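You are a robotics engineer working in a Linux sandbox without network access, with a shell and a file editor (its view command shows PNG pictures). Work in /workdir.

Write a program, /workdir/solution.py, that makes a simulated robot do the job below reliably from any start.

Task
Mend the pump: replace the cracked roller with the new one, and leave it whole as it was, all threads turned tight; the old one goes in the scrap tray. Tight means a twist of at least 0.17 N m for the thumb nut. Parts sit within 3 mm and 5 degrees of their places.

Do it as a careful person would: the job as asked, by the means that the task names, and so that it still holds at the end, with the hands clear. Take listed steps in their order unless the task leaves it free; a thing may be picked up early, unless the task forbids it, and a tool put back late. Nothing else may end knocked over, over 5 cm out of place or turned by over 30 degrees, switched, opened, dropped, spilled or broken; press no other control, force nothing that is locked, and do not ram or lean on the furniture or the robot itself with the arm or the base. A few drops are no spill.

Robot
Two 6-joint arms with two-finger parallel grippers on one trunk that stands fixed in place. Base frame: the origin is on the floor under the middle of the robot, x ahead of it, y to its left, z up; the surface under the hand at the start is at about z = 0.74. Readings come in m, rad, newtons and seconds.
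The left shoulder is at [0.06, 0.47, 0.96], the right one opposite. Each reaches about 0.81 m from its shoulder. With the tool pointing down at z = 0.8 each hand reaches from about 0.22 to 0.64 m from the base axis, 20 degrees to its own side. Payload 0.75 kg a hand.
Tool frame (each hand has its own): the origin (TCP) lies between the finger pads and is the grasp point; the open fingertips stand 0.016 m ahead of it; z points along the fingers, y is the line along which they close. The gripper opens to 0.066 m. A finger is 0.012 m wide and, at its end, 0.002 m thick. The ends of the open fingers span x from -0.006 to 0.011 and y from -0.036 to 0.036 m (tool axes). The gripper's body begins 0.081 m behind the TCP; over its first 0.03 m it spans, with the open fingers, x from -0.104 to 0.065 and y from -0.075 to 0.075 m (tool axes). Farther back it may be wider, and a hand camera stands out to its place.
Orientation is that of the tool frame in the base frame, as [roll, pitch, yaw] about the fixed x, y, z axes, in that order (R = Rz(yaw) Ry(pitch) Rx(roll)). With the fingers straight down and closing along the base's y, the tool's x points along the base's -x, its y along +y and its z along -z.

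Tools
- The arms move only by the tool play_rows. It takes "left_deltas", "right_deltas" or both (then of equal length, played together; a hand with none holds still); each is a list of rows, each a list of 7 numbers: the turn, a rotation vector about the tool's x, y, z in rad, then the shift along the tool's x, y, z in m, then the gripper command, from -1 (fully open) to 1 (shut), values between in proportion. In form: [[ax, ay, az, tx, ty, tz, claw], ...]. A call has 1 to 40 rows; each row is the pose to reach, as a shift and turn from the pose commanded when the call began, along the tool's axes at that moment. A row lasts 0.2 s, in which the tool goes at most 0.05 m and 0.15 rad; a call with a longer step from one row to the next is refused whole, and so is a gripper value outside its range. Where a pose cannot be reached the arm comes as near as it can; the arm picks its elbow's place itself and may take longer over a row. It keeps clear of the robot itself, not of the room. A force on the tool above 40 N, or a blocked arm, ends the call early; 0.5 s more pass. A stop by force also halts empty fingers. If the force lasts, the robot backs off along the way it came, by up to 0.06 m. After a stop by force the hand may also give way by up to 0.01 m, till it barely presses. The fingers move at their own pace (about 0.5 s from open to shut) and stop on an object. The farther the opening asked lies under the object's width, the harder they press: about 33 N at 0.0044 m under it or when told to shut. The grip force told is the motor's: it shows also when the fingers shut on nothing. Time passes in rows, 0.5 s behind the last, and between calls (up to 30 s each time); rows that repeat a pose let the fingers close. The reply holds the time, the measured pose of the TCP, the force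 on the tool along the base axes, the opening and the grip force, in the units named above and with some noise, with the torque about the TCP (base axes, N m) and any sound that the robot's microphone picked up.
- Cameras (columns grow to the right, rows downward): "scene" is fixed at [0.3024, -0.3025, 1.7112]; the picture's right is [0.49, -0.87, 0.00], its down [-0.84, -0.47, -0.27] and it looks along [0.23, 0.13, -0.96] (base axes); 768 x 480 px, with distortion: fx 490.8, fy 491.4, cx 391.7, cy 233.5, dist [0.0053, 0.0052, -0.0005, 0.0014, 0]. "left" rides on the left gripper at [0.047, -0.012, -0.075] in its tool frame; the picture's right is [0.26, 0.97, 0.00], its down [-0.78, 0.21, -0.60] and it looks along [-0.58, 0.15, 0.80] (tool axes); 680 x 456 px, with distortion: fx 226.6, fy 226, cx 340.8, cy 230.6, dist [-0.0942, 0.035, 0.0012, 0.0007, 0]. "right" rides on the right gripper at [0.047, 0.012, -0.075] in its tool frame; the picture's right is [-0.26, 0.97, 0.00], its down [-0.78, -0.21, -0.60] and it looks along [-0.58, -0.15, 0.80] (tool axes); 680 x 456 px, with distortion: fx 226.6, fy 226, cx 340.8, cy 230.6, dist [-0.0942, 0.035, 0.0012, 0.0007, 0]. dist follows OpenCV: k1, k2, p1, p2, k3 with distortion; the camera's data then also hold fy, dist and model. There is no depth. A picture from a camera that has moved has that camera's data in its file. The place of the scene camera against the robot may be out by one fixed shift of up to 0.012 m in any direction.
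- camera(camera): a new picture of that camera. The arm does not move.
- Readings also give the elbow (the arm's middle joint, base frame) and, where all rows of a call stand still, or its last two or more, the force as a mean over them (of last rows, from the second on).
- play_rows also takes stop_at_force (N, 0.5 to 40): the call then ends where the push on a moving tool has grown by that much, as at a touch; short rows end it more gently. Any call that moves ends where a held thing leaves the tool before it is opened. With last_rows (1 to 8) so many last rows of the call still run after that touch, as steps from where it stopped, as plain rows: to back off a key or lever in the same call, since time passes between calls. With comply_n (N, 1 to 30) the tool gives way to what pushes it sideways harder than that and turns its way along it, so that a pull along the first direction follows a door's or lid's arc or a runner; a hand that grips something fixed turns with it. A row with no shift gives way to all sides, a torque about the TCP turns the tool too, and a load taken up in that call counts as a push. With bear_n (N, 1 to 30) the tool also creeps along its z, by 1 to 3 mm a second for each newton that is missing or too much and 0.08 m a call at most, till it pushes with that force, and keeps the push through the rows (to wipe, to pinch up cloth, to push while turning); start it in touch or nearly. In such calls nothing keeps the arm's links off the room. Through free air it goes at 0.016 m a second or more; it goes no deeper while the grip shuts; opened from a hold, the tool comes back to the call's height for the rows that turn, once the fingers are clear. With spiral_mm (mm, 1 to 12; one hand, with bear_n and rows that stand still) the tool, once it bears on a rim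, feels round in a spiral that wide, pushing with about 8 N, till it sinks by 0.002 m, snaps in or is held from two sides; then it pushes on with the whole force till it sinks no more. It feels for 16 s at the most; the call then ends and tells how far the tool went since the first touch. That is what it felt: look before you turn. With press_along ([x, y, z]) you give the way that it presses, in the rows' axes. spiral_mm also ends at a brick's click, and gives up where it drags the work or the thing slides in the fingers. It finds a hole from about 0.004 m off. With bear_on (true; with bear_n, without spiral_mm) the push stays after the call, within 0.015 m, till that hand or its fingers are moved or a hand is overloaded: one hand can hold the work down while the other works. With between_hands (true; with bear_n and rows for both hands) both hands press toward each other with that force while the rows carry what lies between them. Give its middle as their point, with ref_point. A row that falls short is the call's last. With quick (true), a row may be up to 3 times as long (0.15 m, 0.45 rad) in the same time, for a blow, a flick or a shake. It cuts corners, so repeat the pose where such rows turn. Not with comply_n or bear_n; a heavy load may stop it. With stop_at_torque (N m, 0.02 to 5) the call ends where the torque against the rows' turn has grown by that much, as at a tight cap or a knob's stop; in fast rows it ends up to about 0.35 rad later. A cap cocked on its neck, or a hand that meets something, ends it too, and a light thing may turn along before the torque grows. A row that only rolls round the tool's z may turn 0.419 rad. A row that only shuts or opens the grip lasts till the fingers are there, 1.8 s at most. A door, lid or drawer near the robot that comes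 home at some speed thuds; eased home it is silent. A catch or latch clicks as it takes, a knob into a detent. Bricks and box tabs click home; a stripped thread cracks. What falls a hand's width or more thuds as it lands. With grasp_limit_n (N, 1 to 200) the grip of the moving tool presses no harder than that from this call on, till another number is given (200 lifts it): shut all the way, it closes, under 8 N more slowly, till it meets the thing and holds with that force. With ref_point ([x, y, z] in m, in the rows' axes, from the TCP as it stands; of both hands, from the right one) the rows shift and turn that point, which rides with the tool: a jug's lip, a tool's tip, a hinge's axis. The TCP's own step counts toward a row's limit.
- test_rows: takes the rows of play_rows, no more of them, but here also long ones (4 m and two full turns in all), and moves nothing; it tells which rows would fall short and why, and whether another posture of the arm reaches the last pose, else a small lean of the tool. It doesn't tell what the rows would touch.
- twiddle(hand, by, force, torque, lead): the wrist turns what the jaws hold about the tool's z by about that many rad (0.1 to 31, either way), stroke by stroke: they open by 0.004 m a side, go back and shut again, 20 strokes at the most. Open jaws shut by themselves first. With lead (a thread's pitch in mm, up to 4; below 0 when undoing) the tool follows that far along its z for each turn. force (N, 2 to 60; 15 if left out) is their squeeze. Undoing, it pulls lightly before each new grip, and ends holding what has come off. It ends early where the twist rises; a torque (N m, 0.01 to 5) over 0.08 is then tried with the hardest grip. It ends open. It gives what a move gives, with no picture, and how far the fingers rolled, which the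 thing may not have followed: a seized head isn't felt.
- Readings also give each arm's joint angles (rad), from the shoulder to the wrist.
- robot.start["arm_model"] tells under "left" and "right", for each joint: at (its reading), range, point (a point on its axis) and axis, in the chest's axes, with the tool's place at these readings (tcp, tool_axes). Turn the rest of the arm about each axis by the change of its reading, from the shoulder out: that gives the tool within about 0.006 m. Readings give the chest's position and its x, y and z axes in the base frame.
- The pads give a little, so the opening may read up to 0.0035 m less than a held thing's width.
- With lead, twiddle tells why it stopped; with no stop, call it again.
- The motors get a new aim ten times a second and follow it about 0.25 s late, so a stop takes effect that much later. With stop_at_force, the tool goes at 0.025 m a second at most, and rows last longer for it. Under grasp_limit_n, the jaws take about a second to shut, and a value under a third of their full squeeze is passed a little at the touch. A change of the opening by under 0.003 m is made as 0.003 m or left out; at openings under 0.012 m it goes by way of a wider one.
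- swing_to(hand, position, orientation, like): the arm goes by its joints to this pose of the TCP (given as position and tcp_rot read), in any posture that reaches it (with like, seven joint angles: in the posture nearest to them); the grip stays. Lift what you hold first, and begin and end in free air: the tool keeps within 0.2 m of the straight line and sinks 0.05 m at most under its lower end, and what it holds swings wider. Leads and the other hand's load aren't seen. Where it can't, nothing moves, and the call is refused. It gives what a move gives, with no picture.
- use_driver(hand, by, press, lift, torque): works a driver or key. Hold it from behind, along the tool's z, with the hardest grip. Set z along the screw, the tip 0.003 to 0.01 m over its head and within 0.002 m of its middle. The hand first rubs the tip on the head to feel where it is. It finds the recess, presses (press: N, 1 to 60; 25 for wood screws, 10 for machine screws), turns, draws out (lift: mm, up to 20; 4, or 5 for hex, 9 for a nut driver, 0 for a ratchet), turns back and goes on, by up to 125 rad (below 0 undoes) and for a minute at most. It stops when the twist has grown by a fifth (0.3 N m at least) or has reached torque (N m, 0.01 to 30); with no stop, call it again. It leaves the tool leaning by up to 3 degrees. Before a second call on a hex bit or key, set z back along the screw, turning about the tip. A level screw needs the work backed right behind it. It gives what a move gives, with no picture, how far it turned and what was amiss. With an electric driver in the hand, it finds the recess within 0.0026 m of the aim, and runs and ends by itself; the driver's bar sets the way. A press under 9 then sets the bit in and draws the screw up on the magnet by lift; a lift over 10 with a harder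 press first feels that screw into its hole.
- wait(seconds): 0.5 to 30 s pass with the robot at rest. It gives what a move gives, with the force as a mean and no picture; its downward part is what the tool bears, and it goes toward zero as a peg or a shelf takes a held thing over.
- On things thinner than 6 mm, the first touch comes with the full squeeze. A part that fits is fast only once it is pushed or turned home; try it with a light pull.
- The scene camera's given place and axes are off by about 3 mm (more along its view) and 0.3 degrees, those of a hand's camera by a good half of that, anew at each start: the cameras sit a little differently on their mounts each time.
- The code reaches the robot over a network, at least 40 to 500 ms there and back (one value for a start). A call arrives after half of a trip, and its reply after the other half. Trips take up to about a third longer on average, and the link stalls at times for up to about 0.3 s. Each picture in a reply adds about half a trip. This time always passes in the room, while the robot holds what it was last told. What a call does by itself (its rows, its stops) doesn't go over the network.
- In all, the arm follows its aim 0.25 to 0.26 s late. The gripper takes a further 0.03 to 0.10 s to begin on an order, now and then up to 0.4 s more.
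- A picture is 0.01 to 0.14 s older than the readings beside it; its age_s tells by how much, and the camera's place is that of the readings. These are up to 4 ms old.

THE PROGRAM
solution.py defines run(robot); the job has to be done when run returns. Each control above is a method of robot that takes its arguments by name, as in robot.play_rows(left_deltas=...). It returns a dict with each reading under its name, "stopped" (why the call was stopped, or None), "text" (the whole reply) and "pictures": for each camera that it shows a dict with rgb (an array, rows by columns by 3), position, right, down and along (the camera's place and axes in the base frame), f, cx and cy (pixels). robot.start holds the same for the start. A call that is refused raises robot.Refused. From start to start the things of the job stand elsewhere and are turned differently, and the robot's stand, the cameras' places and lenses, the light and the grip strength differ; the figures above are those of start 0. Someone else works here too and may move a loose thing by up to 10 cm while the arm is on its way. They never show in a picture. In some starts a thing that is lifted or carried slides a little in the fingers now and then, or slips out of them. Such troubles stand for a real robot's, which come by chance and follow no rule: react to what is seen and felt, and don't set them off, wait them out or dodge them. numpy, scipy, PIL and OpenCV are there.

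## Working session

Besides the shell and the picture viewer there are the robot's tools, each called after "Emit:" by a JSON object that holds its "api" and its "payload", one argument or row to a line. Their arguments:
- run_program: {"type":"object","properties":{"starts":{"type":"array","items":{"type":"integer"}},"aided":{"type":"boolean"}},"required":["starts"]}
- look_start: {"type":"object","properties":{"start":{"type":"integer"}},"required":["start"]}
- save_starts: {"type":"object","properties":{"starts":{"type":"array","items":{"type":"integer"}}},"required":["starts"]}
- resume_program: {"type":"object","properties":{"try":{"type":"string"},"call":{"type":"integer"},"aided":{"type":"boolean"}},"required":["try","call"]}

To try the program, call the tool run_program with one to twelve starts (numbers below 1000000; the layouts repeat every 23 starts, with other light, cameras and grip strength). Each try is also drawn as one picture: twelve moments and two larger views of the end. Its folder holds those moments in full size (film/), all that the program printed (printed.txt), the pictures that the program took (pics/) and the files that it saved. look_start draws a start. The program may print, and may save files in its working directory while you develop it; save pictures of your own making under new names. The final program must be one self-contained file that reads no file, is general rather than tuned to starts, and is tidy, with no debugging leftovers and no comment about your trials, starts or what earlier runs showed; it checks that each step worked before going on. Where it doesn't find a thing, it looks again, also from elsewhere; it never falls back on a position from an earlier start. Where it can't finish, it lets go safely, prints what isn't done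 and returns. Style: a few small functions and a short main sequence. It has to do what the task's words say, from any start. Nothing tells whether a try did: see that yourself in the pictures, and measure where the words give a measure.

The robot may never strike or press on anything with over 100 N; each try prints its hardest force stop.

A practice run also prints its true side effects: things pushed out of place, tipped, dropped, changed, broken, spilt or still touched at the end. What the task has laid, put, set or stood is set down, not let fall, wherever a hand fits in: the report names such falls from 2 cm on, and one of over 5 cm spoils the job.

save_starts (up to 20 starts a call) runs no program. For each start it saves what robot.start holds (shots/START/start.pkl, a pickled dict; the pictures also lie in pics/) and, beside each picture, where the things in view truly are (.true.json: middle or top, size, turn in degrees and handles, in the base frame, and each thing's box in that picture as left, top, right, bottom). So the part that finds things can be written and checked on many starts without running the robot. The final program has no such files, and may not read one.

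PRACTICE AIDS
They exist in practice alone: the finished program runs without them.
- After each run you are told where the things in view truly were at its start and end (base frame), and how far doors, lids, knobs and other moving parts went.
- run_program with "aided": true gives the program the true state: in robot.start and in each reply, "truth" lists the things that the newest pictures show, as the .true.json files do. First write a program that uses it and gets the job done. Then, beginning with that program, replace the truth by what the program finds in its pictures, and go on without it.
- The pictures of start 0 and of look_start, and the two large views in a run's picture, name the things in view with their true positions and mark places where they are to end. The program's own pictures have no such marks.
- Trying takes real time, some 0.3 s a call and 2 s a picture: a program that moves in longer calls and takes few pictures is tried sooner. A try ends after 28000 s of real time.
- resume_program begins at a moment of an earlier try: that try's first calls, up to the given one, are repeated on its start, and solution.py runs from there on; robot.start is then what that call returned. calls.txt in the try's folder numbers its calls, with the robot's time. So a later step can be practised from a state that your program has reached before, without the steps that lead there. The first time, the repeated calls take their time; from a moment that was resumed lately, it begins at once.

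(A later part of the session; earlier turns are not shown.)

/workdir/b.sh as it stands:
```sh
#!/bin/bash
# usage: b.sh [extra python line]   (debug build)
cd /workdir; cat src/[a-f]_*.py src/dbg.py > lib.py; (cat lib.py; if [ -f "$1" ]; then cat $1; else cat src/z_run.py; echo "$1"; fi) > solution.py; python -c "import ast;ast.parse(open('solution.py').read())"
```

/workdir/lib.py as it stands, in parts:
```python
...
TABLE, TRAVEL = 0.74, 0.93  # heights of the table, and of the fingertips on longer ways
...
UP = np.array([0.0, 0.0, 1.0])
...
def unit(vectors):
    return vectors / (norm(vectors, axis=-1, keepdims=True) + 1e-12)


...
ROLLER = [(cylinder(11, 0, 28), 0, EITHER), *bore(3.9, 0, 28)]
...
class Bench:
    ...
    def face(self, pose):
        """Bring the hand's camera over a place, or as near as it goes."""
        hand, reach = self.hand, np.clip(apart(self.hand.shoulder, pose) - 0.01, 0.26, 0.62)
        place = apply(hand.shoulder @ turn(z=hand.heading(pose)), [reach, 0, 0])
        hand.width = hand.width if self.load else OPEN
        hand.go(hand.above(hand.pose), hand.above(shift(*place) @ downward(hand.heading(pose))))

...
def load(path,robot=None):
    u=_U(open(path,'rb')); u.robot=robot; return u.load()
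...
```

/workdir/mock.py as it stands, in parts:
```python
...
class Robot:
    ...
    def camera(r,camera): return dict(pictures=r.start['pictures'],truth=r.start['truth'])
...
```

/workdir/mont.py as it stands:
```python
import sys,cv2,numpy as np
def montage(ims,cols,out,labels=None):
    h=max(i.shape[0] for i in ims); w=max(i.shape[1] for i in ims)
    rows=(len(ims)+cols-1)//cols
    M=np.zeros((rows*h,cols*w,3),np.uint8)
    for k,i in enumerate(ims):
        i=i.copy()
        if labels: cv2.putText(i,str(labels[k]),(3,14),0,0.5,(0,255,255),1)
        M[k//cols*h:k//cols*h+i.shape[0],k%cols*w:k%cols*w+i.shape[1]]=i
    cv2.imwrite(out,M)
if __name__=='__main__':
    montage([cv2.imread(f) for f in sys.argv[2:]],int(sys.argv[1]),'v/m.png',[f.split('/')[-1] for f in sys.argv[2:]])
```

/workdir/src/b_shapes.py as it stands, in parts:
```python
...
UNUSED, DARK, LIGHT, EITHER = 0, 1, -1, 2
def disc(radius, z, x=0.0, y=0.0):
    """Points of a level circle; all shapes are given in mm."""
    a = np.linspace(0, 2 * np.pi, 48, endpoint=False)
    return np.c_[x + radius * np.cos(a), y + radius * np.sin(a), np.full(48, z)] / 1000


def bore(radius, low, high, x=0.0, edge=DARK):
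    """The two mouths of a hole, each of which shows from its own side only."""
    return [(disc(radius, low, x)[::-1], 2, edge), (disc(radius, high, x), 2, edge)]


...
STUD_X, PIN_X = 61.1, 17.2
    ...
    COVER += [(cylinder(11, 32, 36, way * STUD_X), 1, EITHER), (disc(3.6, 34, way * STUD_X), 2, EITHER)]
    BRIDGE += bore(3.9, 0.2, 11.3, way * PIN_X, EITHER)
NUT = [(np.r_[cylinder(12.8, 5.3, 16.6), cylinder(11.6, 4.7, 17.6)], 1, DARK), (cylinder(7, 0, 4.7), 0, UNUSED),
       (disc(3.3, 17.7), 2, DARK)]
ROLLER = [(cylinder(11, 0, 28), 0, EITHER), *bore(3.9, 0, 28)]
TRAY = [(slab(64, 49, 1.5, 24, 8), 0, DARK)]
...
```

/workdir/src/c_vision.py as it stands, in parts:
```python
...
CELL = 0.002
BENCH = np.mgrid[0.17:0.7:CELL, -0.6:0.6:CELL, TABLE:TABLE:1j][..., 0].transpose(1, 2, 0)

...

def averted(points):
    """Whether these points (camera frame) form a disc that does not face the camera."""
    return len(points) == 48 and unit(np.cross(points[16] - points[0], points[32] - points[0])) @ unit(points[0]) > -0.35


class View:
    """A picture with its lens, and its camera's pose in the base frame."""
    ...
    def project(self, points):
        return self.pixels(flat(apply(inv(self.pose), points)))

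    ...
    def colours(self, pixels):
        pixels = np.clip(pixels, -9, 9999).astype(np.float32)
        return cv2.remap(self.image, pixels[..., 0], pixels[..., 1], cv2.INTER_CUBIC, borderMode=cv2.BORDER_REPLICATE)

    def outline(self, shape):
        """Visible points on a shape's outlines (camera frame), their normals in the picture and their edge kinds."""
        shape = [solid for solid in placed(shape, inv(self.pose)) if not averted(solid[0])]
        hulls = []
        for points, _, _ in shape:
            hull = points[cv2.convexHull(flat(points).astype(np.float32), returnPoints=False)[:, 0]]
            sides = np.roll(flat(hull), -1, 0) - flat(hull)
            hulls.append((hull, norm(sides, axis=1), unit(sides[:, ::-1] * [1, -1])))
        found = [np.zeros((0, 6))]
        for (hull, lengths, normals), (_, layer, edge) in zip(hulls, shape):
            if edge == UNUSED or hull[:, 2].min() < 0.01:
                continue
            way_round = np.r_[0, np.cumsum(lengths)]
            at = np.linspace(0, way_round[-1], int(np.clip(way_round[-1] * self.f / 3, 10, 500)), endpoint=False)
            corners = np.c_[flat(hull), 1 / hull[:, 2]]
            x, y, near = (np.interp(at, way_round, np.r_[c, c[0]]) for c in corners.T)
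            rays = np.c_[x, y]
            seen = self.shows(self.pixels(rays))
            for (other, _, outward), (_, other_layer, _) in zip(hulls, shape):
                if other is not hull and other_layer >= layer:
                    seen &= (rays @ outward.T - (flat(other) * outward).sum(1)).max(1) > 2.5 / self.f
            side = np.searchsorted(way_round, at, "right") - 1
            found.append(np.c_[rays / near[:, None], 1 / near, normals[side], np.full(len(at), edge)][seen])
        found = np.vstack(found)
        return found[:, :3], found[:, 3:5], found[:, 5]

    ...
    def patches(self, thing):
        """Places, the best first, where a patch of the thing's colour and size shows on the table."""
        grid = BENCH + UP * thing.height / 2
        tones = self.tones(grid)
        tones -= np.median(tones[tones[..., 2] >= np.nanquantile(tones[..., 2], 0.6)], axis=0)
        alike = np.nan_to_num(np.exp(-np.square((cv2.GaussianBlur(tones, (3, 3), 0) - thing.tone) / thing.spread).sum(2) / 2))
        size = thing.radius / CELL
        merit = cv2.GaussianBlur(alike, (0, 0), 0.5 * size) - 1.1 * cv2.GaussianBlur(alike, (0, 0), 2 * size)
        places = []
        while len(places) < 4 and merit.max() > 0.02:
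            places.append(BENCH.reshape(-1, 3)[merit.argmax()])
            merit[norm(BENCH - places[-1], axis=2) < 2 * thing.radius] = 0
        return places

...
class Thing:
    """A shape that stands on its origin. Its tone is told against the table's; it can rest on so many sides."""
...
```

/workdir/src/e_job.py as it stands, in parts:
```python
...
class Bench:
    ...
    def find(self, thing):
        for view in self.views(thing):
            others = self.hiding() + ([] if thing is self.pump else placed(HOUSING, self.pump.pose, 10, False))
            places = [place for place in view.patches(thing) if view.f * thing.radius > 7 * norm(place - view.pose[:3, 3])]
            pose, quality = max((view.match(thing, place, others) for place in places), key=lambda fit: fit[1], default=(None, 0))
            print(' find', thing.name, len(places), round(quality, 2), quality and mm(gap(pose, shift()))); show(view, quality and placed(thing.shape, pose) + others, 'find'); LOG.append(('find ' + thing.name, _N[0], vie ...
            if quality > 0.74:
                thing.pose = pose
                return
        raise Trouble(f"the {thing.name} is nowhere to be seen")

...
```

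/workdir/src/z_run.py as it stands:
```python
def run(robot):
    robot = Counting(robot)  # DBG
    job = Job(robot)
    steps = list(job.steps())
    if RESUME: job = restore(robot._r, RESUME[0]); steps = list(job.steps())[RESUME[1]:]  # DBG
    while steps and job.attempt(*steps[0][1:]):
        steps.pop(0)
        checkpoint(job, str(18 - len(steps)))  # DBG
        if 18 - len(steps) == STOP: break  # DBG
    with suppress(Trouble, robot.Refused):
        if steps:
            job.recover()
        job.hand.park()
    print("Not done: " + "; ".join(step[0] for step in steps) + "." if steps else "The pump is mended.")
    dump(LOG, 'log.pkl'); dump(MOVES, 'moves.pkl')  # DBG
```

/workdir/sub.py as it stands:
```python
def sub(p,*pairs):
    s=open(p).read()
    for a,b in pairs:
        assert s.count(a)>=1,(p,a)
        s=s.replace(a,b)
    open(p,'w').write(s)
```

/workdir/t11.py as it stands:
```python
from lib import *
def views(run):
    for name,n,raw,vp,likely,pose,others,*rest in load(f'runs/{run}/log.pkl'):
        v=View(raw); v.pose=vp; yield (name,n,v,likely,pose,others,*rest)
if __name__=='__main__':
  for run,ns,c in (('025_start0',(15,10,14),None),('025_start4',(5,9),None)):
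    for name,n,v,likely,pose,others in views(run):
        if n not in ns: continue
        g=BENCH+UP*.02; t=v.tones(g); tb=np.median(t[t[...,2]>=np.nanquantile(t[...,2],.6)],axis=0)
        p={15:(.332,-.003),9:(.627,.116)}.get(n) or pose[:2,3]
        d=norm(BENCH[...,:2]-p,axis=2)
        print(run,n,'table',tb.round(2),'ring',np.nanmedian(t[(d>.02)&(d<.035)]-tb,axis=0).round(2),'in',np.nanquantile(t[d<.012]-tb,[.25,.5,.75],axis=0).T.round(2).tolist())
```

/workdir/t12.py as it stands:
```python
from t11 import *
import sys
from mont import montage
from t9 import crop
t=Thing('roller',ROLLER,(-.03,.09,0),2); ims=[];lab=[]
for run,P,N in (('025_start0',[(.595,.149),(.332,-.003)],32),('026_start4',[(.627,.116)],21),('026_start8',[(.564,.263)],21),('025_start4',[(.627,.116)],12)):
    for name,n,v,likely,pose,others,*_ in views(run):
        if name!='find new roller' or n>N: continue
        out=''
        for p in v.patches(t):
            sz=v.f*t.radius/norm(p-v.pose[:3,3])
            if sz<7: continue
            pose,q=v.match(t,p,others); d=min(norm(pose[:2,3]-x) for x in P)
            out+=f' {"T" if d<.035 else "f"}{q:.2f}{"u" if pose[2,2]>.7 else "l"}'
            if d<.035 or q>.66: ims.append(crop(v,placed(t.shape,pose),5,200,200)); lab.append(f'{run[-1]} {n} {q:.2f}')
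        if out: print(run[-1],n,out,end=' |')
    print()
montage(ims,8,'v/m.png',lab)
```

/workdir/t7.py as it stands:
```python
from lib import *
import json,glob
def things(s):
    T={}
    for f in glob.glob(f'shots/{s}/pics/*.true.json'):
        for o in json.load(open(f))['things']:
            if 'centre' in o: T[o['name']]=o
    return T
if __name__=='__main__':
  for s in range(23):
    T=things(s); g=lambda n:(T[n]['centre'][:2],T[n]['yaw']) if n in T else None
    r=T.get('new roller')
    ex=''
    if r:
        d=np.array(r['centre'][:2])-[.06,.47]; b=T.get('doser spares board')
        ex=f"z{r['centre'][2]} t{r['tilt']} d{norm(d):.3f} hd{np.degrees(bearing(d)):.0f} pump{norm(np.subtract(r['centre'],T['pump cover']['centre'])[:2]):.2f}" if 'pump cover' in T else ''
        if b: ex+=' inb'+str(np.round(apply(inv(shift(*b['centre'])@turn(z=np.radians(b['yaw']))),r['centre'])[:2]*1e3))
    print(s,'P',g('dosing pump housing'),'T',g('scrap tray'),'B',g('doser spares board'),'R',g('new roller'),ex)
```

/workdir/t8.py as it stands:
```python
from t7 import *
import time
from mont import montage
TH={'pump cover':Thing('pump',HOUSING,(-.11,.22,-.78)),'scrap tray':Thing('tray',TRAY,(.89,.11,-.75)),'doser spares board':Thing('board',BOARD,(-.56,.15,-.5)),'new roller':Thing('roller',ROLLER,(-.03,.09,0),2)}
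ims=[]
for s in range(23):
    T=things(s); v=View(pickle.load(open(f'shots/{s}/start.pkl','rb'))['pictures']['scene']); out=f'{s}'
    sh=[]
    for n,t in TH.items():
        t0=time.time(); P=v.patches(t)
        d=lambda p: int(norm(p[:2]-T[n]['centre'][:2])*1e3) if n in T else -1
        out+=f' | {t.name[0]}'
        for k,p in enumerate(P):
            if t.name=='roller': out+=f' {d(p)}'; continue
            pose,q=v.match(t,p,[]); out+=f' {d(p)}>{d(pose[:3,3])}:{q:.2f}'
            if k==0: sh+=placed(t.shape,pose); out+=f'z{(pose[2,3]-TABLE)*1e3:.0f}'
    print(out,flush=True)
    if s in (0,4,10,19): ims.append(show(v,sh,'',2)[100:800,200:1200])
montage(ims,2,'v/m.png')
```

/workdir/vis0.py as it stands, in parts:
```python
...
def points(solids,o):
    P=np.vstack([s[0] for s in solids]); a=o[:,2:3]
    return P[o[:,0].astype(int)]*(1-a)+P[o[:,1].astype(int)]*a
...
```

View /workdir/v/m.png

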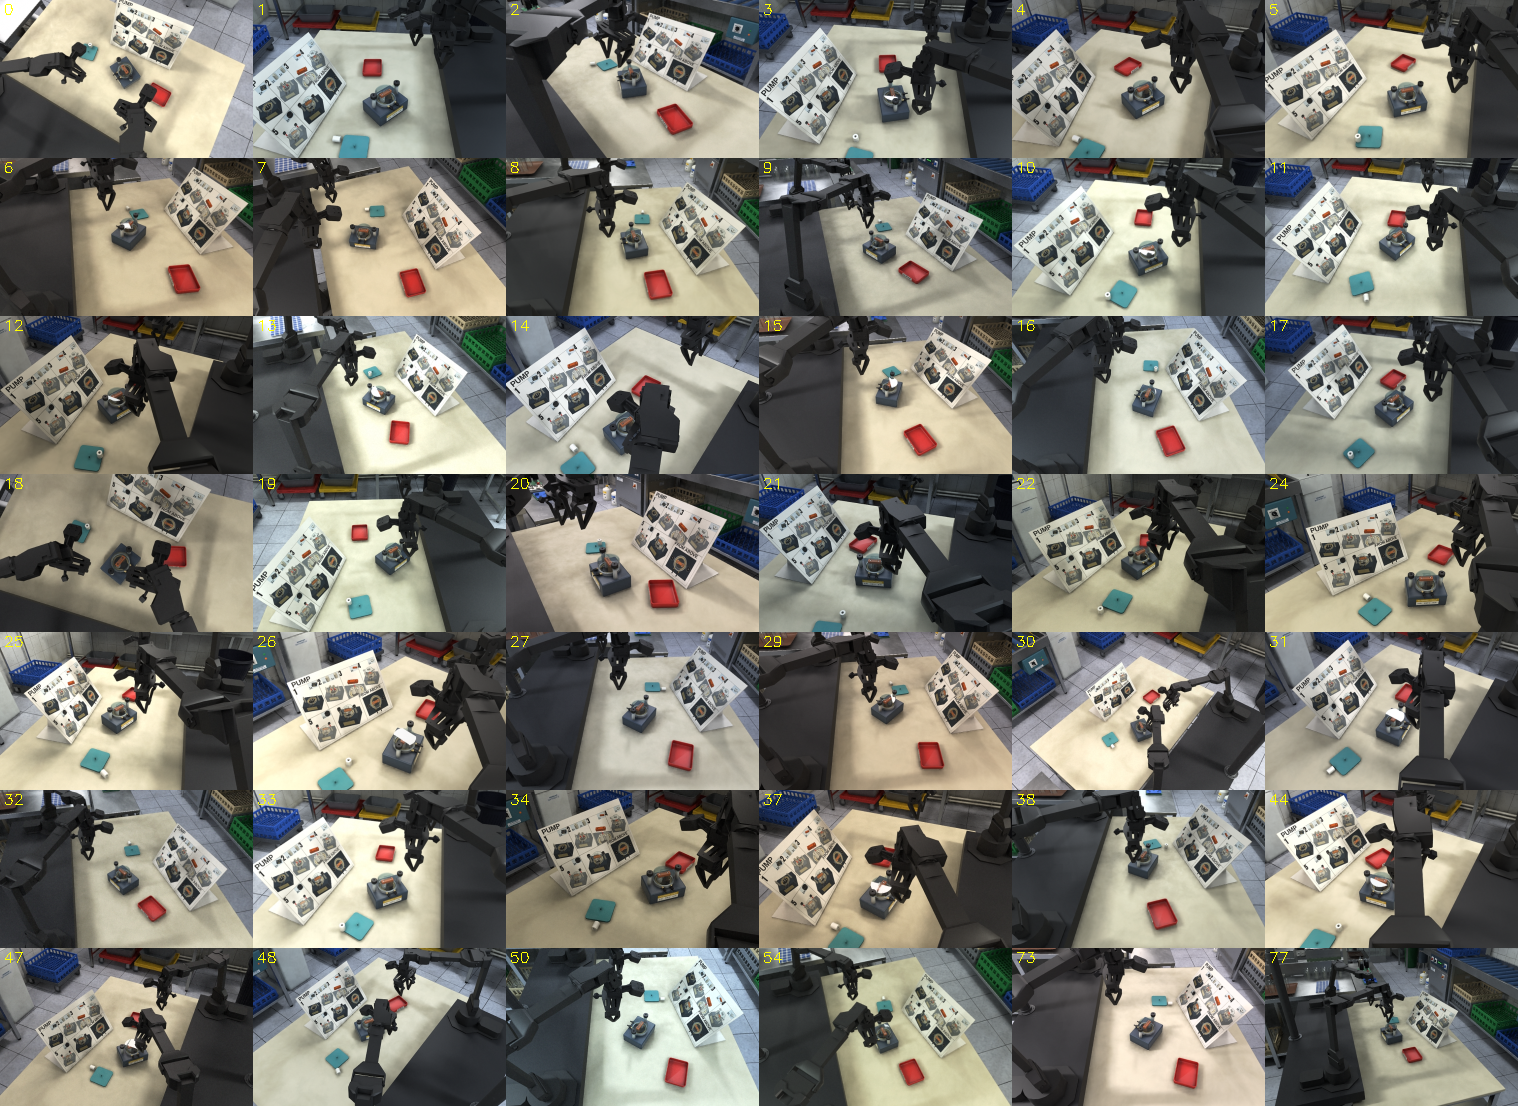

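```bash
cd /workdir && cat > t14.py <<'E'
from t11 import *
from t7 import things
from mont import montage
t=Thing('roller',ROLLER,(-.03,.09,0),2); ims=[];lab=[]
B=np.mgrid[0.4:0.85:CELL, -0.2:0.4:CELL, TABLE:TABLE:1j][..., 0].transpose(1, 2, 0)
def maps(v):
    g=B+UP*.014; tones=v.tones(g); tb=v.tones(BENCH); tb=np.median(tb[tb[...,2]>=np.nanquantile(tb[...,2],.6)],axis=0)
    tones=cv2.GaussianBlur(tones-tb,(3,3),0)
    alike=np.nan_to_num(np.exp(-np.square((tones-t.tone)/t.spread).sum(2)/2))
    rgb=np.clip(v.colours(v.project(g)),0,255)[...,::-1]
    a=cv2.GaussianBlur(alike,(0,0),2.7)
    im=np.vstack([rgb[::-1,::-1],np.dstack([alike*255,alike*255,(a>.15)*255])[::-1,::-1]]).astype(np.uint8)
    return im,tb
for run,N in (('025_start0',(10,15,18,23)),('026_start4',(8,9)),('026_start8',(6,7)),('025_start4',(5,12))):
    for name,n,v,likely,pose,others,*_ in views(run):
        if n in N: im,tb=maps(v); ims.append(im); lab.append(f'{run} {n} {tb.round(2)}')
montage(ims,5,'v/m.png',lab)
E
python t14.py
```

```text
(no output)
```

View /workdir/v/m.png

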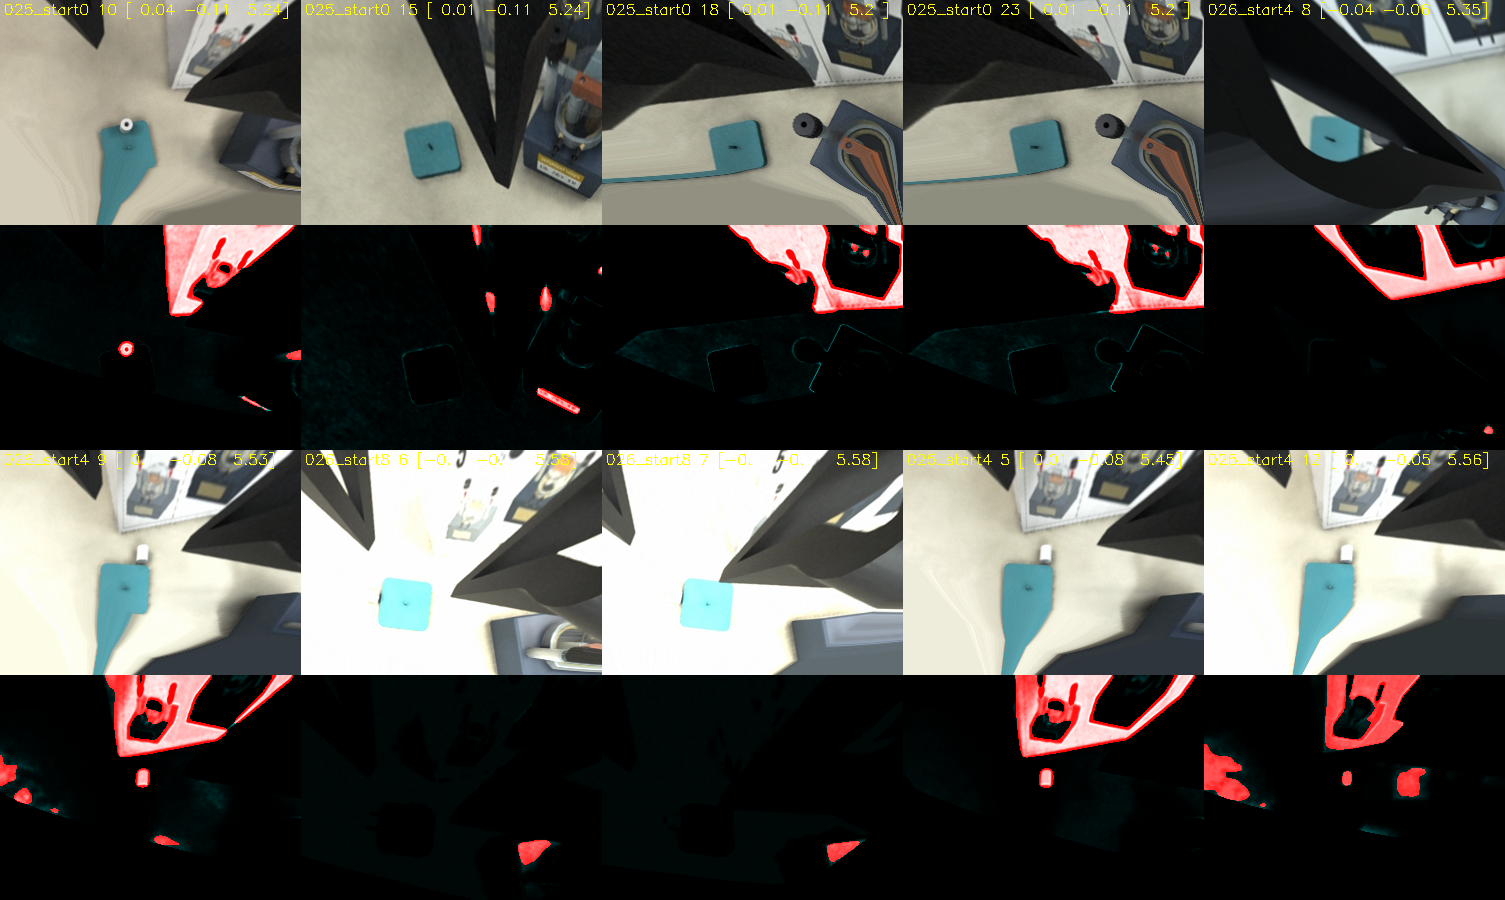

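```bash
cd /workdir && python - <<'E'
from sub import sub
sub('src/c_vision.py',
('BENCH = np.mgrid[0.17:0.7:CELL','BENCH = np.mgrid[0.17:0.78:CELL'),
('''def averted(points):
    """Whether these points (camera frame) form a disc that does not face the camera."""
    return len(points) == 48 and unit(np.cross(points[16] - points[0], points[32] - points[0])) @ unit(points[0]) > -0.35


''',''),
('''    def outline(self, shape):''','''    def averted(self, points):
        """Whether these points (camera frame) form a disc that does not show its face."""
        if len(points) != 48:
            return False
        across = points[24] - points[0]
        return np.cross(across, unit(points[36] - points[12])) @ points[0] * self.f > -3.5 * points[0] @ points[0]

    def outline(self, shape):'''),
('if not averted(solid[0])','if not self.averted(solid[0])'),
('''        merit = cv2.GaussianBlur(alike, (0, 0), 0.5 * size) - 1.1 * cv2.GaussianBlur(alike, (0, 0), 2 * size)
''','''        inner, outer = (cv2.GaussianBlur(alike, (0, 0), k * size) for k in (0.5, 2))
        _, blobs, measures, _ = cv2.connectedComponentsWithStats((inner > 0.12).astype(np.uint8))
        merit = (inner - 1.1 * outer) * (measures[blobs, cv2.CC_STAT_AREA] < 18 * size ** 2) * (BENCH[..., 0] < 0.72)
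'''))
sub('src/b_shapes.py',
('''def bore(radius, low, high, x=0.0, edge=DARK):
    """The two mouths of a hole, each of which shows from its own side only."""
    return [(disc(radius, low, x)[::-1], 2, edge), (disc(radius, high, x), 2, edge)]''','''def ends(radius, low, high, layer, edge, x=0.0):
    """The two ends of a cylinder or a hole, each of which shows from its own side only."""
    return [(disc(radius, low, x)[::-1], layer, edge), (disc(radius, high, x), layer, edge)]'''),
('BRIDGE += bore(3.9, 0.2, 11.3, way * PIN_X, EITHER)','BRIDGE += ends(3.9, 0.2, 11.3, 2, EITHER, way * PIN_X)'),
('*bore(3.9, 0, 28)]','*ends(11, 0, 28, 1, EITHER), *ends(3.9, 0, 28, 2, DARK)]'))
E
./b.sh; sed -i 's/q>.66/q>.5/' t12.py; time python t12.py; time python t8.py
```

```text
0 10  T0.98u |0 15  T1.00u |0 23  f0.00u |0 26  f0.00u |0 31  f0.00u |
4 6  f0.00u f0.00u |4 7  f0.00u |4 8  f0.00u |4 9  T0.89l f0.00u f0.26l f0.00u |4 10  f0.00u f0.00u |4 18  f0.00u |4 20  f0.00u f0.00u |
8 8  f0.07u |8 10  f0.00u f0.00u |8 11  f0.00u |8 19  f0.09l f0.00u |8 20  f0.00u |
4 5  T0.89l |4 8  T0.89l |4 9  T0.82l |4 12  T0.82l f0.19l f0.00u f0.00u |
0 | p 13>7:0.81z2 529>504:0.24 429>499:0.61 747>789:0.29 | t 22>8:0.63z-2 | b 15>8:0.74z1 | r 26 434 448 436
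1 | p 31>3:0.90z4 297>282:0.32 | t 7>6:0.97z2 | b 8>3:0.87z3 | r 4 233 376 277
2 | p 25>8:0.89z2 732>708:0.36 378>432:0.11 344>379:0.14 | t 17>10:0.89z2 | b 13>10:0.96z1 | r 13 378 387 304
3 | p 21>9:0.89z-1 669>708:0.16 707>661:0.21 571>528:0.12 | t 31>10:0.66z-1 | b 43>7:1.00z0 | r 13 229 253 253
4 | p 32>8:0.93z1 538>490:0.14 | t -1>-1:0.86z1 | b 25>6:0.87z-1 | r 9 310 289 345
5 | p 33>8:0.89z5 | t 14>13:0.89z1 | b 6>8:0.91z1 | r 21 239 273 218
6 | p 14>9:0.85z4 688>749:0.40 716>748:0.36 177>148:0.39 | t -1>-1:0.91z2 | b 27>15:0.96z1 | r 23 236 258 167
7 | p 16>5:0.85z3 338>369:0.08 318>319:0.27 307>276:0.17 | t -1>-1:0.99z2 | b 3>3:0.96z2 | r 7 217 306 314
8 | p 32>2:0.84z-1 570>567:0.21 435>399:0.14 254>242:0.24 | t 9>1:0.98z-2 | b 2>4:0.96z1 | r 3 19 324 220
9 | p 28>3:0.92z3 683>730:0.40 | t 7>6:0.86z1 | b 10>4:0.95z2 | r 11 407 389 425
10 | p 20>4:0.86z7 513>494:0.20 298>305:0.26 | t 7>11:0.90z2 | b 9>5:0.90z5 | r 11 381 867 394
11 | p 35>7:0.87z-1 605>537:0.23 | t 11>8:0.78z-2 | b 7>7:0.99z-1 | r 4 316 275 298
12 | p | t | b 26>18:0.97z4 | r 22 246 214 196
13 | p 31>4:0.89z4 679>661:0.25 518>504:0.18 251>238:0.31 | t 13>1:0.99z1 | b 14>4:1.00z1 | r 24 240 316 278
14 | p 40>5:0.56z-0 218>250:0.28 248>283:0.37 159>136:0.17 | t 32>6:0.66z1 | b 19>9:0.74z1 | r 2 170 22
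15 | p 38>6:0.85z0 663>701:0.19 628>602:0.26 287>286:0.31 | t 16>7:0.94z-2 | b 11>6:0.96z-0 | r 18 237 257 484
16 | p 35>2:0.89z-0 561>529:0.38 259>226:0.31 | t -1>-1:0.87z-2 | b 11>4:0.94z1 | r 20 281 182 160
17 | p 34>2:0.93z-2 365>346:0.28 497>448:0.35 278>291:0.29 | t 5>0:0.83z-2 | b 10>2:0.98z-2 | r 5 284 326 423
18 | p 292>275:0.14z-0 17>7:0.82 443>413:0.18 723>769:0.64 | t 30>10:0.49z-1 | b 31>6:0.68z1 | r 13 449 464 450
19 | p 32>4:0.83z1 343>328:0.34 | t 6>2:1.00z1 | b 8>4:0.90z0 | r 4 324 349 318
20 | p 32>7:0.91z-1 271>278:0.45 | t 14>6:0.93z-1 | b 16>6:0.98z-1 | r 30 270 181 292
21 | p 38>7:0.68z-1 325>278:0.08 302>277:0.27 517>496:0.16 | t 32>10:0.64z1 | b 31>7:1.00z-1 | r 11 181 166 195
22 | p 32>11:0.83z1 535>515:0.14 485>533:0.24 206>257:0.46 | t 34>15:0.54z-1 | b 14>14:1.00z-1 | r 23 294 345 352
real	0m17.856s
user	0m16.833s
sys	0m1.630s

real	2m4.167s
user	2m3.798s
sys	0m0.653s
```

```bash
cd /workdir && sed -i 's/if quality > 0.74:/if quality > 0.7:/' src/e_job.py && ./b.sh "STOP=4;TRIES=1"
```

```text
(no output)
```

Emit:
{"api": "run_program", "payload": {
  "starts": [4,0],
  "aided": true
}}

```text
start 4: the program ran to its end; ended at 243 s after 104 calls; force stops 0; side effects: none; picture: runs/028_start4/film.png
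truly, at the start (base frame, m): dosing pump housing middle [0.455, -0.143, 0.801], turned -126.0 degrees; pump roller middle [0.47, -0.132, 0.82], turned -126.0 degrees; new roller middle [0.636, 0.119, 0.751], turned -94.0 degrees; roller bridge middle [0.46, -0.146, 0.84], turned -126.0 degrees; pump cover middle [0.46, -0.146, 0.841], turned -126.0 degrees; thumb nut middle [0.496, -0.097, 0.86], turned -126.0 degrees; thumb nut middle [0.425, -0.196, 0.86], turned -126.0 degrees; cracked roller middle [0.45, -0.16, 0.82], turned -126.0 degrees; scrap tray top [0.629, -0.381, 0.744], turned -110.0 degrees; doser spares board middle [0.568, 0.155, 0.75], turned -93.0 degrees
truly, at the end (base frame, m): dosing pump housing middle [0.455, -0.143, 0.801], turned -126.0 degrees; pump roller middle [0.47, -0.132, 0.82], turned -126.0 degrees; new roller middle [0.323, -0.002, 0.754], turned 158.0 degrees; roller bridge middle [0.46, -0.146, 0.84], turned -126.0 degrees; pump cover middle [0.46, -0.146, 0.841], turned -126.0 degrees; thumb nut middle [0.317, -0.285, 0.749], turned -86.0 degrees; thumb nut middle [0.425, -0.195, 0.86], turned -126.0 degrees; cracked roller middle [0.45, -0.16, 0.82], turned -126.0 degrees; scrap tray top [0.629, -0.381, 0.744], turned -110.0 degrees; scrap tray middle [0.629, -0.381, 0.752], turned -110.0 degrees
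29  0.02 -0.06] gf 33.1 []
  sight [ 0.1 -0.3 -0.1][-0.1  0.1  0. ] 0.93 chi 0
stroke -2.8 twist -0.04 t 134.3 p [ 502.1 -101.5  860.2] op 0.0242 F [-7.4 -6.  -0.1] M [-0.27  0.19 -0.03] gf 9.0 []
  sight [ 0.2 -0.  -0.2][-0.   0.  -0.1] 0.94 chi 0
    miss [-1.1 -0.6 -2.6][-0.3  0.1 -0. ]
    miss [2.5 2.6 1.1][ 0.5 -1.   0.5]
    miss [ 0.1  0.5 -0. ][-0.  -0.3  0. ]
stroke -2.8 twist -0.04 t 146.7 p [ 501.8 -101.5  860.5] op 0.0242 F [-3.  -1.5  0. ] M [-0.32  0.22 -0.03] gf 9.0 []
  sight [-0.1 -0.1 -0.4][-0.   0.1 -0. ] 0.9 chi 0
stroke -2.8 twist -0.02 t 155.9 p [ 503.3 -101.1  861.8] op 0.0242 F [6.3 6.6 2.4] M [-0.21  0.19 -0.01] gf 7.7 []
  sight [-0.2  0.3  0.2][-0.   0.   0.3] 0.91 chi 1
stroke -2.8 twist -0.07 t 166.0 p [ 502.5 -101.   863. ] op 0.0242 F [-3.  -2.4  0.2] M [-0.16  0.31 -0.06] gf 8.5 []
  sight [ 0.2 -0.  -0. ][-0.   0.  -0.2] 0.92 chi 0
stroke -2.8 twist -0.05 t 174.8 p [ 503.  -100.8  862.6] op 0.0242 F [-5.  -3.8  1.5] M [ 0.16 -0.1  -0.06] gf 8.1 []
  sight [ 0.1 -0.   0.1][-0.   0.1 -0. ] 0.92 chi 0
stroke -2.8 twist -0.02 t 184.5 p [ 502.2 -101.2  863.1] op 0.0242 F [-7.  -7.  -0.1] M [-0.22 -0.09 -0.02] gf 8.7 []
  sight [ 0.1 -0.1 -0.3][-0. -0. -0.] 0.91 chi 0
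stroke -2.8 twist 0.00 t 194.2 p [ 501.8 -101.3  863.4] op 0.0242 F [-12.3 -10.8   0.4] M [ 0.04 -0.19  0.  ] gf 8.8 []
  sight [-0.5  0.6  0.1][0.1 0.1 0.3] 0.9 chi 2
stroke -2.8 twist 0.00 t 204.0 p [ 502.2 -100.7  862.2] op 0.0242 F [-5.4 -4.1 -0.1] M [ 0.14 -0.02  0.  ] gf 8.1 []
  sight [ 0.  -0.3  0.2][ 0.  -0.1  0.2] 0.99 chi 1
  measure thumb nut [0.1 0.  0.7][-0.   0.1 -0. ] 1.0
== CHECKPOINT 3 call 87 t 212.7
  sight [-0.  -0.   0.3][ 0.1 -0.1  0.2] 0.99 chi 0
    miss [  0.2  -0.5 -24.9][-1.   1.3 -0. ]
    miss [-0.6 -0.2  0.4][ 0.2  0.4 -0. ]
gripped t 218.7 p [ 502.1 -100.5  864.7] op 0.0234 F [7.8 5.8 1.1] M [-0.27  0.16 -0.02] gf 33.4 []
  measure thumb nut [-0.4  0.   1.1][-0.   0.1  0.1] 1.0
  measure thumb nut [-0.1 -0.1  0.2][-0.   0.1  0.1] 1.0
down t 230.2 p [ 323.2 -288.3  747.5] op 0.0234 F [-1.8  1.1  4.9] M [-0.11  0.16  0.01] gf 33.5 []
[2.6 1.1 1.1][ 0.4 -0.6 -0.3]
  measure thumb nut [ 0.4 -0.3  0.1][-0.   0.  -0.1] 1.0
== CHECKPOINT 4 call 99 t 233.7
Not done: unscrew a thumb nut; take it off; take off the cover; take off the bridge; tell which roller is cracked; put it in the scrap tray; mount the new roller; mount the bridge; mount the cover; set a thumb nut on; turn it tight; set a thumb nut on; turn it tight; check the scrap tray.

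start 0: the program ran to its end; ended at 148 s after 59 calls; force stops 0; side effects: none; picture: runs/028_start0/film.png
truly, at the start (base frame, m): dosing pump housing middle [0.529, -0.137, 0.801], turned -117.0 degrees; pump roller middle [0.542, -0.125, 0.82], turned -117.0 degrees; new roller middle [0.587, 0.146, 0.762], turned 110.0 degrees; roller bridge middle [0.534, -0.14, 0.84], turned -117.0 degrees; pump cover middle [0.534, -0.14, 0.841], turned -117.0 degrees; thumb nut middle [0.562, -0.086, 0.86], turned -117.0 degrees; thumb nut middle [0.506, -0.195, 0.86], turned -117.0 degrees; cracked roller middle [0.526, -0.156, 0.82], turned -117.0 degrees; scrap tray top [0.516, -0.374, 0.744], turned -91.0 degrees; doser spares board middle [0.546, 0.141, 0.75], turned -78.0 degrees; scrap tray middle [0.516, -0.374, 0.752], turned -91.0 degrees
truly, at the end (base frame, m): dosing pump housing middle [0.529, -0.137, 0.801], turned -117.0 degrees; pump roller middle [0.542, -0.125, 0.82], turned -117.0 degrees; new roller middle [0.325, -0.001, 0.754], turned 79.0 degrees; roller bridge middle [0.534, -0.14, 0.84], turned -117.0 degrees; pump cover middle [0.534, -0.14, 0.841], turned -117.0 degrees; thumb nut middle [0.561, -0.086, 0.862], turned -135.0 degrees; thumb nut middle [0.506, -0.195, 0.86], turned -117.0 degrees; cracked roller middle [0.526, -0.155, 0.82], turned -117.0 degrees; scrap tray top [0.516, -0.374, 0.744], turned -91.0 degrees; scrap tray middle [0.516, -0.374, 0.752], turned -91.0 degrees
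M [-0.17 -0.14  0.02] gf 32.7 []
  measure new roller [-0.1 -0.1  0.4][ 0.1 -0.1 -0.1] 0.68
  measure new roller [-0.   0.   0.1][-0.   0.1  0.1] 0.75
down t 56.4 p [330.   -3.6 759.5] op 0.0207 F [-6.9 10.6  3.8] M [-0.11 -0.1  -0.02] gf 33.3 []
[ 0.1 -3.8  0.8][-0.7 -0.  -0.1]
  measure new roller [-0.1  0.5  0.6][-0.2  0.   0. ] 0.8
  sight [ 7.7  1.3 -1.2][ 0.1 -0.2 -2.4] 0.96 chi 1
 find new roller 2 1.0 [334.2   1.3 739.2][-0.  -0.  28.9]
== CHECKPOINT 2 call 31 t 76.9
  sight [0.3 0.1 1. ][0.2 0.1 0.1] 0.97 chi 1
    miss [ -0.6  -1.5 -25.7][-1.1  1.   0.3]
    miss [-0.5  1.2 -1.2][ 0.4 -0.2 -0.2]
    miss [-0.   1.6  0.7][ 0.2 -0.5  0.3]
    miss [0.3 0.7 0.8][ 0.1 -0.5 -0.1]
  sight [-0.1  0.  -0.2][ 0.2  0.  -0.1] 0.85 chi 0
stroke -0.4 twist -0.24 t 97.0 p [569.5 -84.7 858.4] op 0.024 F [-5.2 -5.5  0.5] M [ 0.58  0.31 -0.09] gf 32.8 []
  sight [ 0.4 -2.5  3.1][ 2.1 -0.5 -0.5] 0.76 chi 17
stroke -2.8 twist -0.00 t 106.9 p [570.2 -84.5 860.7] op 0.0251 F [14.6 10.7  3.5] M [-0.13  0.06 -0.02] gf 6.4 []
  sight [-0.3 -3.   1.4][ 1.9  0.1 -0.5] 0.74 chi 8
stroke -2.8 twist -0.01 t 118.0 p [570.5 -84.7 863.5] op 0.0251 F [4.6 4.  0.9] M [-0.15  0.07 -0.03] gf 7.0 []
  sight [-0.7 -2.8  0.4][ 1.6 -0.1  0.2] 0.76 chi 7
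    miss [-0.9 -0.4 -2.5][-0.7 -0.4 -0.2]
    miss [2.  1.4 4.5][-0.2 -1.5  0.2]
    miss [1.3 0.2 7.9][-0.4 -1.1 -0.1]
    miss [ 0.3  0.5 -3.4][-0.7 -0.4  0.2]
    miss [-2.  -2.2 -6.9][-1.5  0.2 -0.2]
    miss [-1.5 -0.9 -6.9][-0.9 -0.3  0.1]
Trouble: something is in the fingers' way.
trouble t 136.2 p [566.2 -87.6 856.2] op 0.035 F [-14.6 -11.7  -3.7] M [ 0.28 -0.23  0.02] gf 0.1 []
   T dosing pump housing [0.529, -0.137, 0.801] -117.0 0;   T pump roller [0.542, -0.125, 0.82] -117.0 0;   T new roller [0.325, -0.001, 0.754] 79.0 0;   T roller bridge [0.534, -0.14, 0.84] -117.0 0;   T pump cover [0.534, -0.14, 0.841] -117.0 0;   T thumb nut [0.561, -0.086, 0.862] -135.0 0;   T thumb nut [0.506, -0.195, 0.86] -117.0 0;   T cracked roller [0.526, -0.155, 0.82] -117.0 0;   T doser leaflet [0.778, -0.152, 0.873] -86.0 0;   T doser spares board [0.546, 0.141, 0.75] -78.0 0;   T scrap tray [0.516, -0.374, 0.752] -91.0 0;
Not done: unscrew a thumb nut; take it off; unscrew a thumb nut; take it off; take off the cover; take off the bridge; tell which roller is cracked; put it in the scrap tray; mount the new roller; mount the bridge; mount the cover; set a thumb nut on; turn it tight; set a thumb nut on; turn it tight; check the scrap tray.
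```

```bash
cd /workdir; head -60 runs/028_start4/printed.txt | cut -c1-170; ls runs/028_start0 | tr '\n' ' '; cat > t15.py <<'E'
from lib import *
import sys
for side,q,way,lead,qe,free,speed in load(f'runs/{sys.argv[1]}/moves.pkl')[int(sys.argv[2]):int(sys.argv[3])]:
    r=lambda x:' '.join(f'{v*1e3:5.0f}' for v in x)
    print(side[0],int(free),speed,'q',' '.join(f'{v:5.2f}' for v in q),'way',r(way),'lead1 %4.0f'%(lead[1]*1e3),'err',r(qe-q))
E
python t15.py 028_start0 0 99
```

```text
left fingers [-0.1 -1.3  1.4][ 0. -0.  0.] 0.92
right fingers [ 3.2 -0.8  0.1][ 0.  0. -0.] 0.98
 find pump 1 0.93 [ 466.6 -151.   741.3][-0.  -0.  54.6]
PUMP [ 466.6 -151.   740. ][ 0.   0.  54.6]
 find scrap tray 1 0.86 [ 638.8 -387.4  740.5][-0.  -0.  70.1]
== CHECKPOINT 1 call 10 t 10.9
  sight [ 5.3 -4.9  1.2][0.  0.1 2.5] 0.95 chi 2
 find new roller 1 0.88 [627.5 115.7 750.3][69.9 68.3 68.3]
  measure new roller [0.1 2.2 0.7][-0.   0.1 -0.8] 0.79
    miss [  1.9   0.6 -22.6][-0.3 -0.5 -0.9]
    miss [-0.1  0.1 -0.8][-0.8  0.5  0.3]
gripped t 33.4 p [641.9 117.5 752.4] op 0.0211 F [ 4.4 -4.3  0.7] M [0.12 0.3  0.03] gf 33.2 []
  measure new roller [0.5 0.5 1. ][ 0.   0.  -1.1] 0.79
  measure new roller [-0.3 -0.   0.1][-0.1 -0.1 -0.9] 0.77
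down t 48.0 p [331.4  -3.2 751.9] op 0.0211 F [-8.9 19.8  2.1] M [-0.26 -0.18 -0.13] gf 33.3 []
[ 0.9 -3.1  1.4][-3.1 -1.  -1.3]
  measure new roller [-2.5 -1.5  1.6][-1.  -0.   0.4] 0.7
  measure new roller [ 0.6  2.9 -1.5][ 1.5 -0.8 -0.4] 0.73
    miss [  0.2   3.9 -26.7][ 0.6 -1.4 -0.1]
    miss [-0.4 -0.9  0.9][-0.4 -0.4  0. ]
gripped t 72.4 p [330.4  -3.  749.1] op 0.0203 F [ 1.9 -4.2  0.4] M [ 0.26 -0.17  0.11] gf 33.1 []
  measure new roller [ 1.  -0.7  0.1][-0.  0.  0.] 0.75
  measure new roller [-0.2 -0.3 -0.3][ 0.2 -0.2  0.1] 0.76
down t 90.5 p [329.3  -7.4 755.4] op 0.0203 F [ 5.1 -4.7 -2.6] M [ 0.03  0.06 -0.15] gf 32.6 []
[ 0.4 -2.6  0.2][-0.4 -0.8 -0.4]
  measure new roller [ 0.1 -0.8 -1.7][ 0.1 -0.1  0. ] 0.88
  sight [ 6.1 -2.3  0.3][ 0.  -1.5  2.1] 0.95 chi 1
 find new roller 2 0.98 [328.7  -6.9 740.4][ 0.  -0.  15.5]
== CHECKPOINT 2 call 45 t 108.2
  sight [-0.1 -0.1 -0.6][ 0.  -0.   0.1] 0.99 chi 0
    miss [  0.2   1.4 -23.1][-0.8  0.9 -0.1]
    miss [1.5 1.1 4.6][-0.  -0.6  0. ]
    miss [-1.6 -1.5  0.4][-0.6  0.2  0. ]
    miss [2.  1.5 4.1][ 0.2 -0.7 -0. ]
    miss [-0.5  0.3  3.2][-0.2 -0.1  0. ]
    miss [ 1.   0.4 -1.4][-0.4 -0.3  0. ]
  sight [ 0.4  0.  -0.2][-0.1  0.  -0.4] 0.94 chi 3
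stroke -0.4 twist -0.05 t 126.5 p [ 502.2 -100.5  860.9] op 0.0238 F [7.7 6.3 3.8] M [ 0.29  0.02 -0.06] gf 33.1 []
  sight [ 0.1 -0.3 -0.1][-0.1  0.1  0. ] 0.93 chi 0
stroke -2.8 twist -0.04 t 134.3 p [ 502.1 -101.5  860.2] op 0.0242 F [-7.4 -6.  -0.1] M [-0.27  0.19 -0.03] gf 9.0 []
  sight [ 0.2 -0.  -0.2][-0.   0.  -0.1] 0.94 chi 0
    miss [-1.1 -0.6 -2.6][-0.3  0.1 -0. ]
    miss [2.5 2.6 1.1][ 0.5 -1.   0.5]
    miss [ 0.1  0.5 -0. ][-0.  -0.3  0. ]
stroke -2.8 twist -0.04 t 146.7 p [ 501.8 -101.5  860.5] op 0.0242 F [-3.  -1.5  0. ] M [-0.32  0.22 -0.03] gf 9.0 []
  sight [-0.1 -0.1 -0.4][-0.   0.1 -0. ] 0.9 chi 0
stroke -2.8 twist -0.02 t 155.9 p [ 503.3 -101.1  861.8] op 0.0242 F [6.3 6.6 2.4] M [-0.21  0.19 -0.01] gf 7.7 []
  sight [-0.2  0.3  0.2][-0.   0.   0.3] 0.91 chi 1
stroke -2.8 twist -0.07 t 166.0 p [ 502.5 -101.   863. ] op 0.0242 F [-3.  -2.4  0.2] M [-0.16  0.31 -0.06] gf 8.5 []
  sight [ 0.2 -0.  -0. ][-0.   0.  -0.2] 0.92 chi 0
stroke -2.8 twist -0.05 t 174.8 p [ 503.  -100.8  862.6] op 0.0242 F [-5.  -3.8  1.5] M [ 0.16 -0.1  -0.06] gf 8.1 []
  sight [ 0.1 -0.   0.1][-0.   0.1 -0. ] 0.92 chi 0
stroke -2.8 twist -0.02 t 184.5 p [ 502.2 -101.2  863.1] op 0.0242 F [-7.  -7.  -0.1] M [-0.22 -0.09 -0.02] gf 8.7 []
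  sight [ 0.1 -0.1 -0.3][-0. -0. -0.] 0.91 chi 0
stroke -2.8 twist 0.00 t 194.2 p [ 501.8 -101.3  863.4] op 0.0242 F [-12.3 -10.8   0.4] M [ 0.04 -0.19  0.  ] gf 8.8 []
  sight [-0.5  0.6  0.1][0.1 0.1 0.3] 0.9 chi 2
stroke -2.8 twist 0.00 t 204.0 p [ 502.2 -100.7  862.2] op 0.0242 F [-5.4 -4.1 -0.1] M [ 0.14 -0.02  0.  ] gf 8.1 []
  sight [ 0.  -0.3  0.2][ 0.  -0.1  0.2] 0.99 chi 1
  measure thumb nut [0.1 0.  0.7][-0.   0.1 -0. ] 1.0
== CHECKPOINT 3 call 87 t 212.7
calls.txt ck_1.pkl ck_2.pkl d001_fingers.jpg d002_fingers.jpg d003_find.jpg d004_find.jpg d005_sight.jpg d006_find.jpg d007_new.jpg d008_new.jpg d009_new.jpg d010_new.jpg d011_find.jpg d012_sight.jpg d013_sight.jpg d014_sight.jpg d015_sight.jpg film film.png log.pkl moves.pkl pics printed.txt solution.py l 1 0.12 q  0.90  0.85  0.66 -0.00  1.37 -0.00 way   938  1039 -1531     1   202    36 lead1  -26 err     2    -1    -7    -1    14     3
l 1 0.12 q  0.59  0.82  0.66  0.06  1.57  0.03 way  -315    -9    -4    64   199    29 lead1  -25 err     4     3    -9    -3     0     7
l 1 0.12 q  0.53  1.08  0.66  0.06  1.24  0.03 way    -0    34     0     0   -26    -0 lead1  -26 err    -2     5    -7     2     0    -6
l 1 0.04 q  0.53  1.12  0.65  0.07  1.23  0.03 way     0    34     0    10    -5    10 lead1  -28 err     1    -3     2     1     1     4
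l 0 0.04 q  0.53  1.03  0.65  0.07  1.30  0.04 way     0   -83     0    -0    67     1 lead1  -27 err    -1    20   -13    -0    10     1
l 1 0.12 q  1.05  0.77  1.31  0.07  0.92  0.02 way     0    39     0     0   -32    -0 lead1  -27 err     1     2    -6     5    -0    -5
l 0 0.04 q  1.05  0.81  1.31  0.08  0.89  0.01 way     0    38     0     0   -35    -1 lead1  -28 err     0    -9     1     0     1    -0
l 1 0.04 q  1.05  0.74  1.31  0.08  0.94  0.01 way     0   -58     0    -1    51     1 lead1  -28 err     1     7     3    -2     0     3
r 1 0.12 q  0.60  0.82  0.68  0.00  1.57 -0.00 way   632  1008 -1501     0   395    34 lead1  -26 err     1     3    -7    -0     8     1
r 1 0.12 q  1.05  0.63  1.03  0.00  1.49 -0.04 way   450  -196   354     3   -87   -39 lead1  -26 err    -1    -4     6     1    -3    -4
r 1 0.12 q  0.65  0.92  0.66  0.00  1.30 -0.03 way     0    33     0    -0   -10     0 lead1  -25 err     1     5    -8     0     1     7
r 1 0.04 q  0.65  0.97  0.65 -0.00  1.29 -0.03 way     0    41     0    -4   -11    -5 lead1  -27 err    -2    -1    -2    -1     4    -5
r 1 0.04 q  0.65  0.97  0.65  0.00  1.29 -0.03 way     0     0     0     6    -2     3 lead1  -26 err    -1     0     5    -2    -1     4
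r 1 0.04 q  0.65  0.97  0.65  0.01  1.28 -0.04 way     0     0     0     6    -5    -5 lead1  -26 err     0    -1     2    -3     2    -1
r 1 0.04 q  0.65  0.97  0.65  0.01  1.28  2.80 way     0     4     0     1     3     4 lead1  -26 err    -0     4     4     1     6     4
r 1 0.04 q  0.65  0.96  0.65  0.01  1.28  2.80 way     0    -6     0    -0    -9    -4 lead1  -27 err     0     7    12     2   -10    -2
r 1 0.04 q  0.65  0.96  0.66  0.01  1.27  2.80 way     0   -12     0    -3     0     3 lead1  -29 err     0    -7     2    -2     4     4
r 1 0.04 q  0.65  0.96  0.67  0.01  1.27  2.80 way     0     6     0     1    -5    -3 lead1  -27 err    -1    -5    -9     5    -2    -5
r 1 0.04 q  0.65  0.96  0.66  0.01  1.28  2.80 way     0    10     0    -3    10     5 lead1  -26 err     0     1   -23    -1    16     2
r 1 0.04 q  0.65  0.97  0.63  0.01  1.30  2.80 way     0    11     0     1     4    -2 lead1  -26 err    -0    11    -2     1    17    -5
r 0 0.04 q  0.65  0.92  0.63  0.02  1.34  2.80 way     0   -66     0     0    27     0 lead1  -29 err    -0     7    20     0     3     0
r 1 0.12 q  0.65  0.86  0.64  0.02  1.37  2.80 way     0   -66   -17    -0    33     2 lead1  -29 err     4    16   -10    -5     7     2
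```

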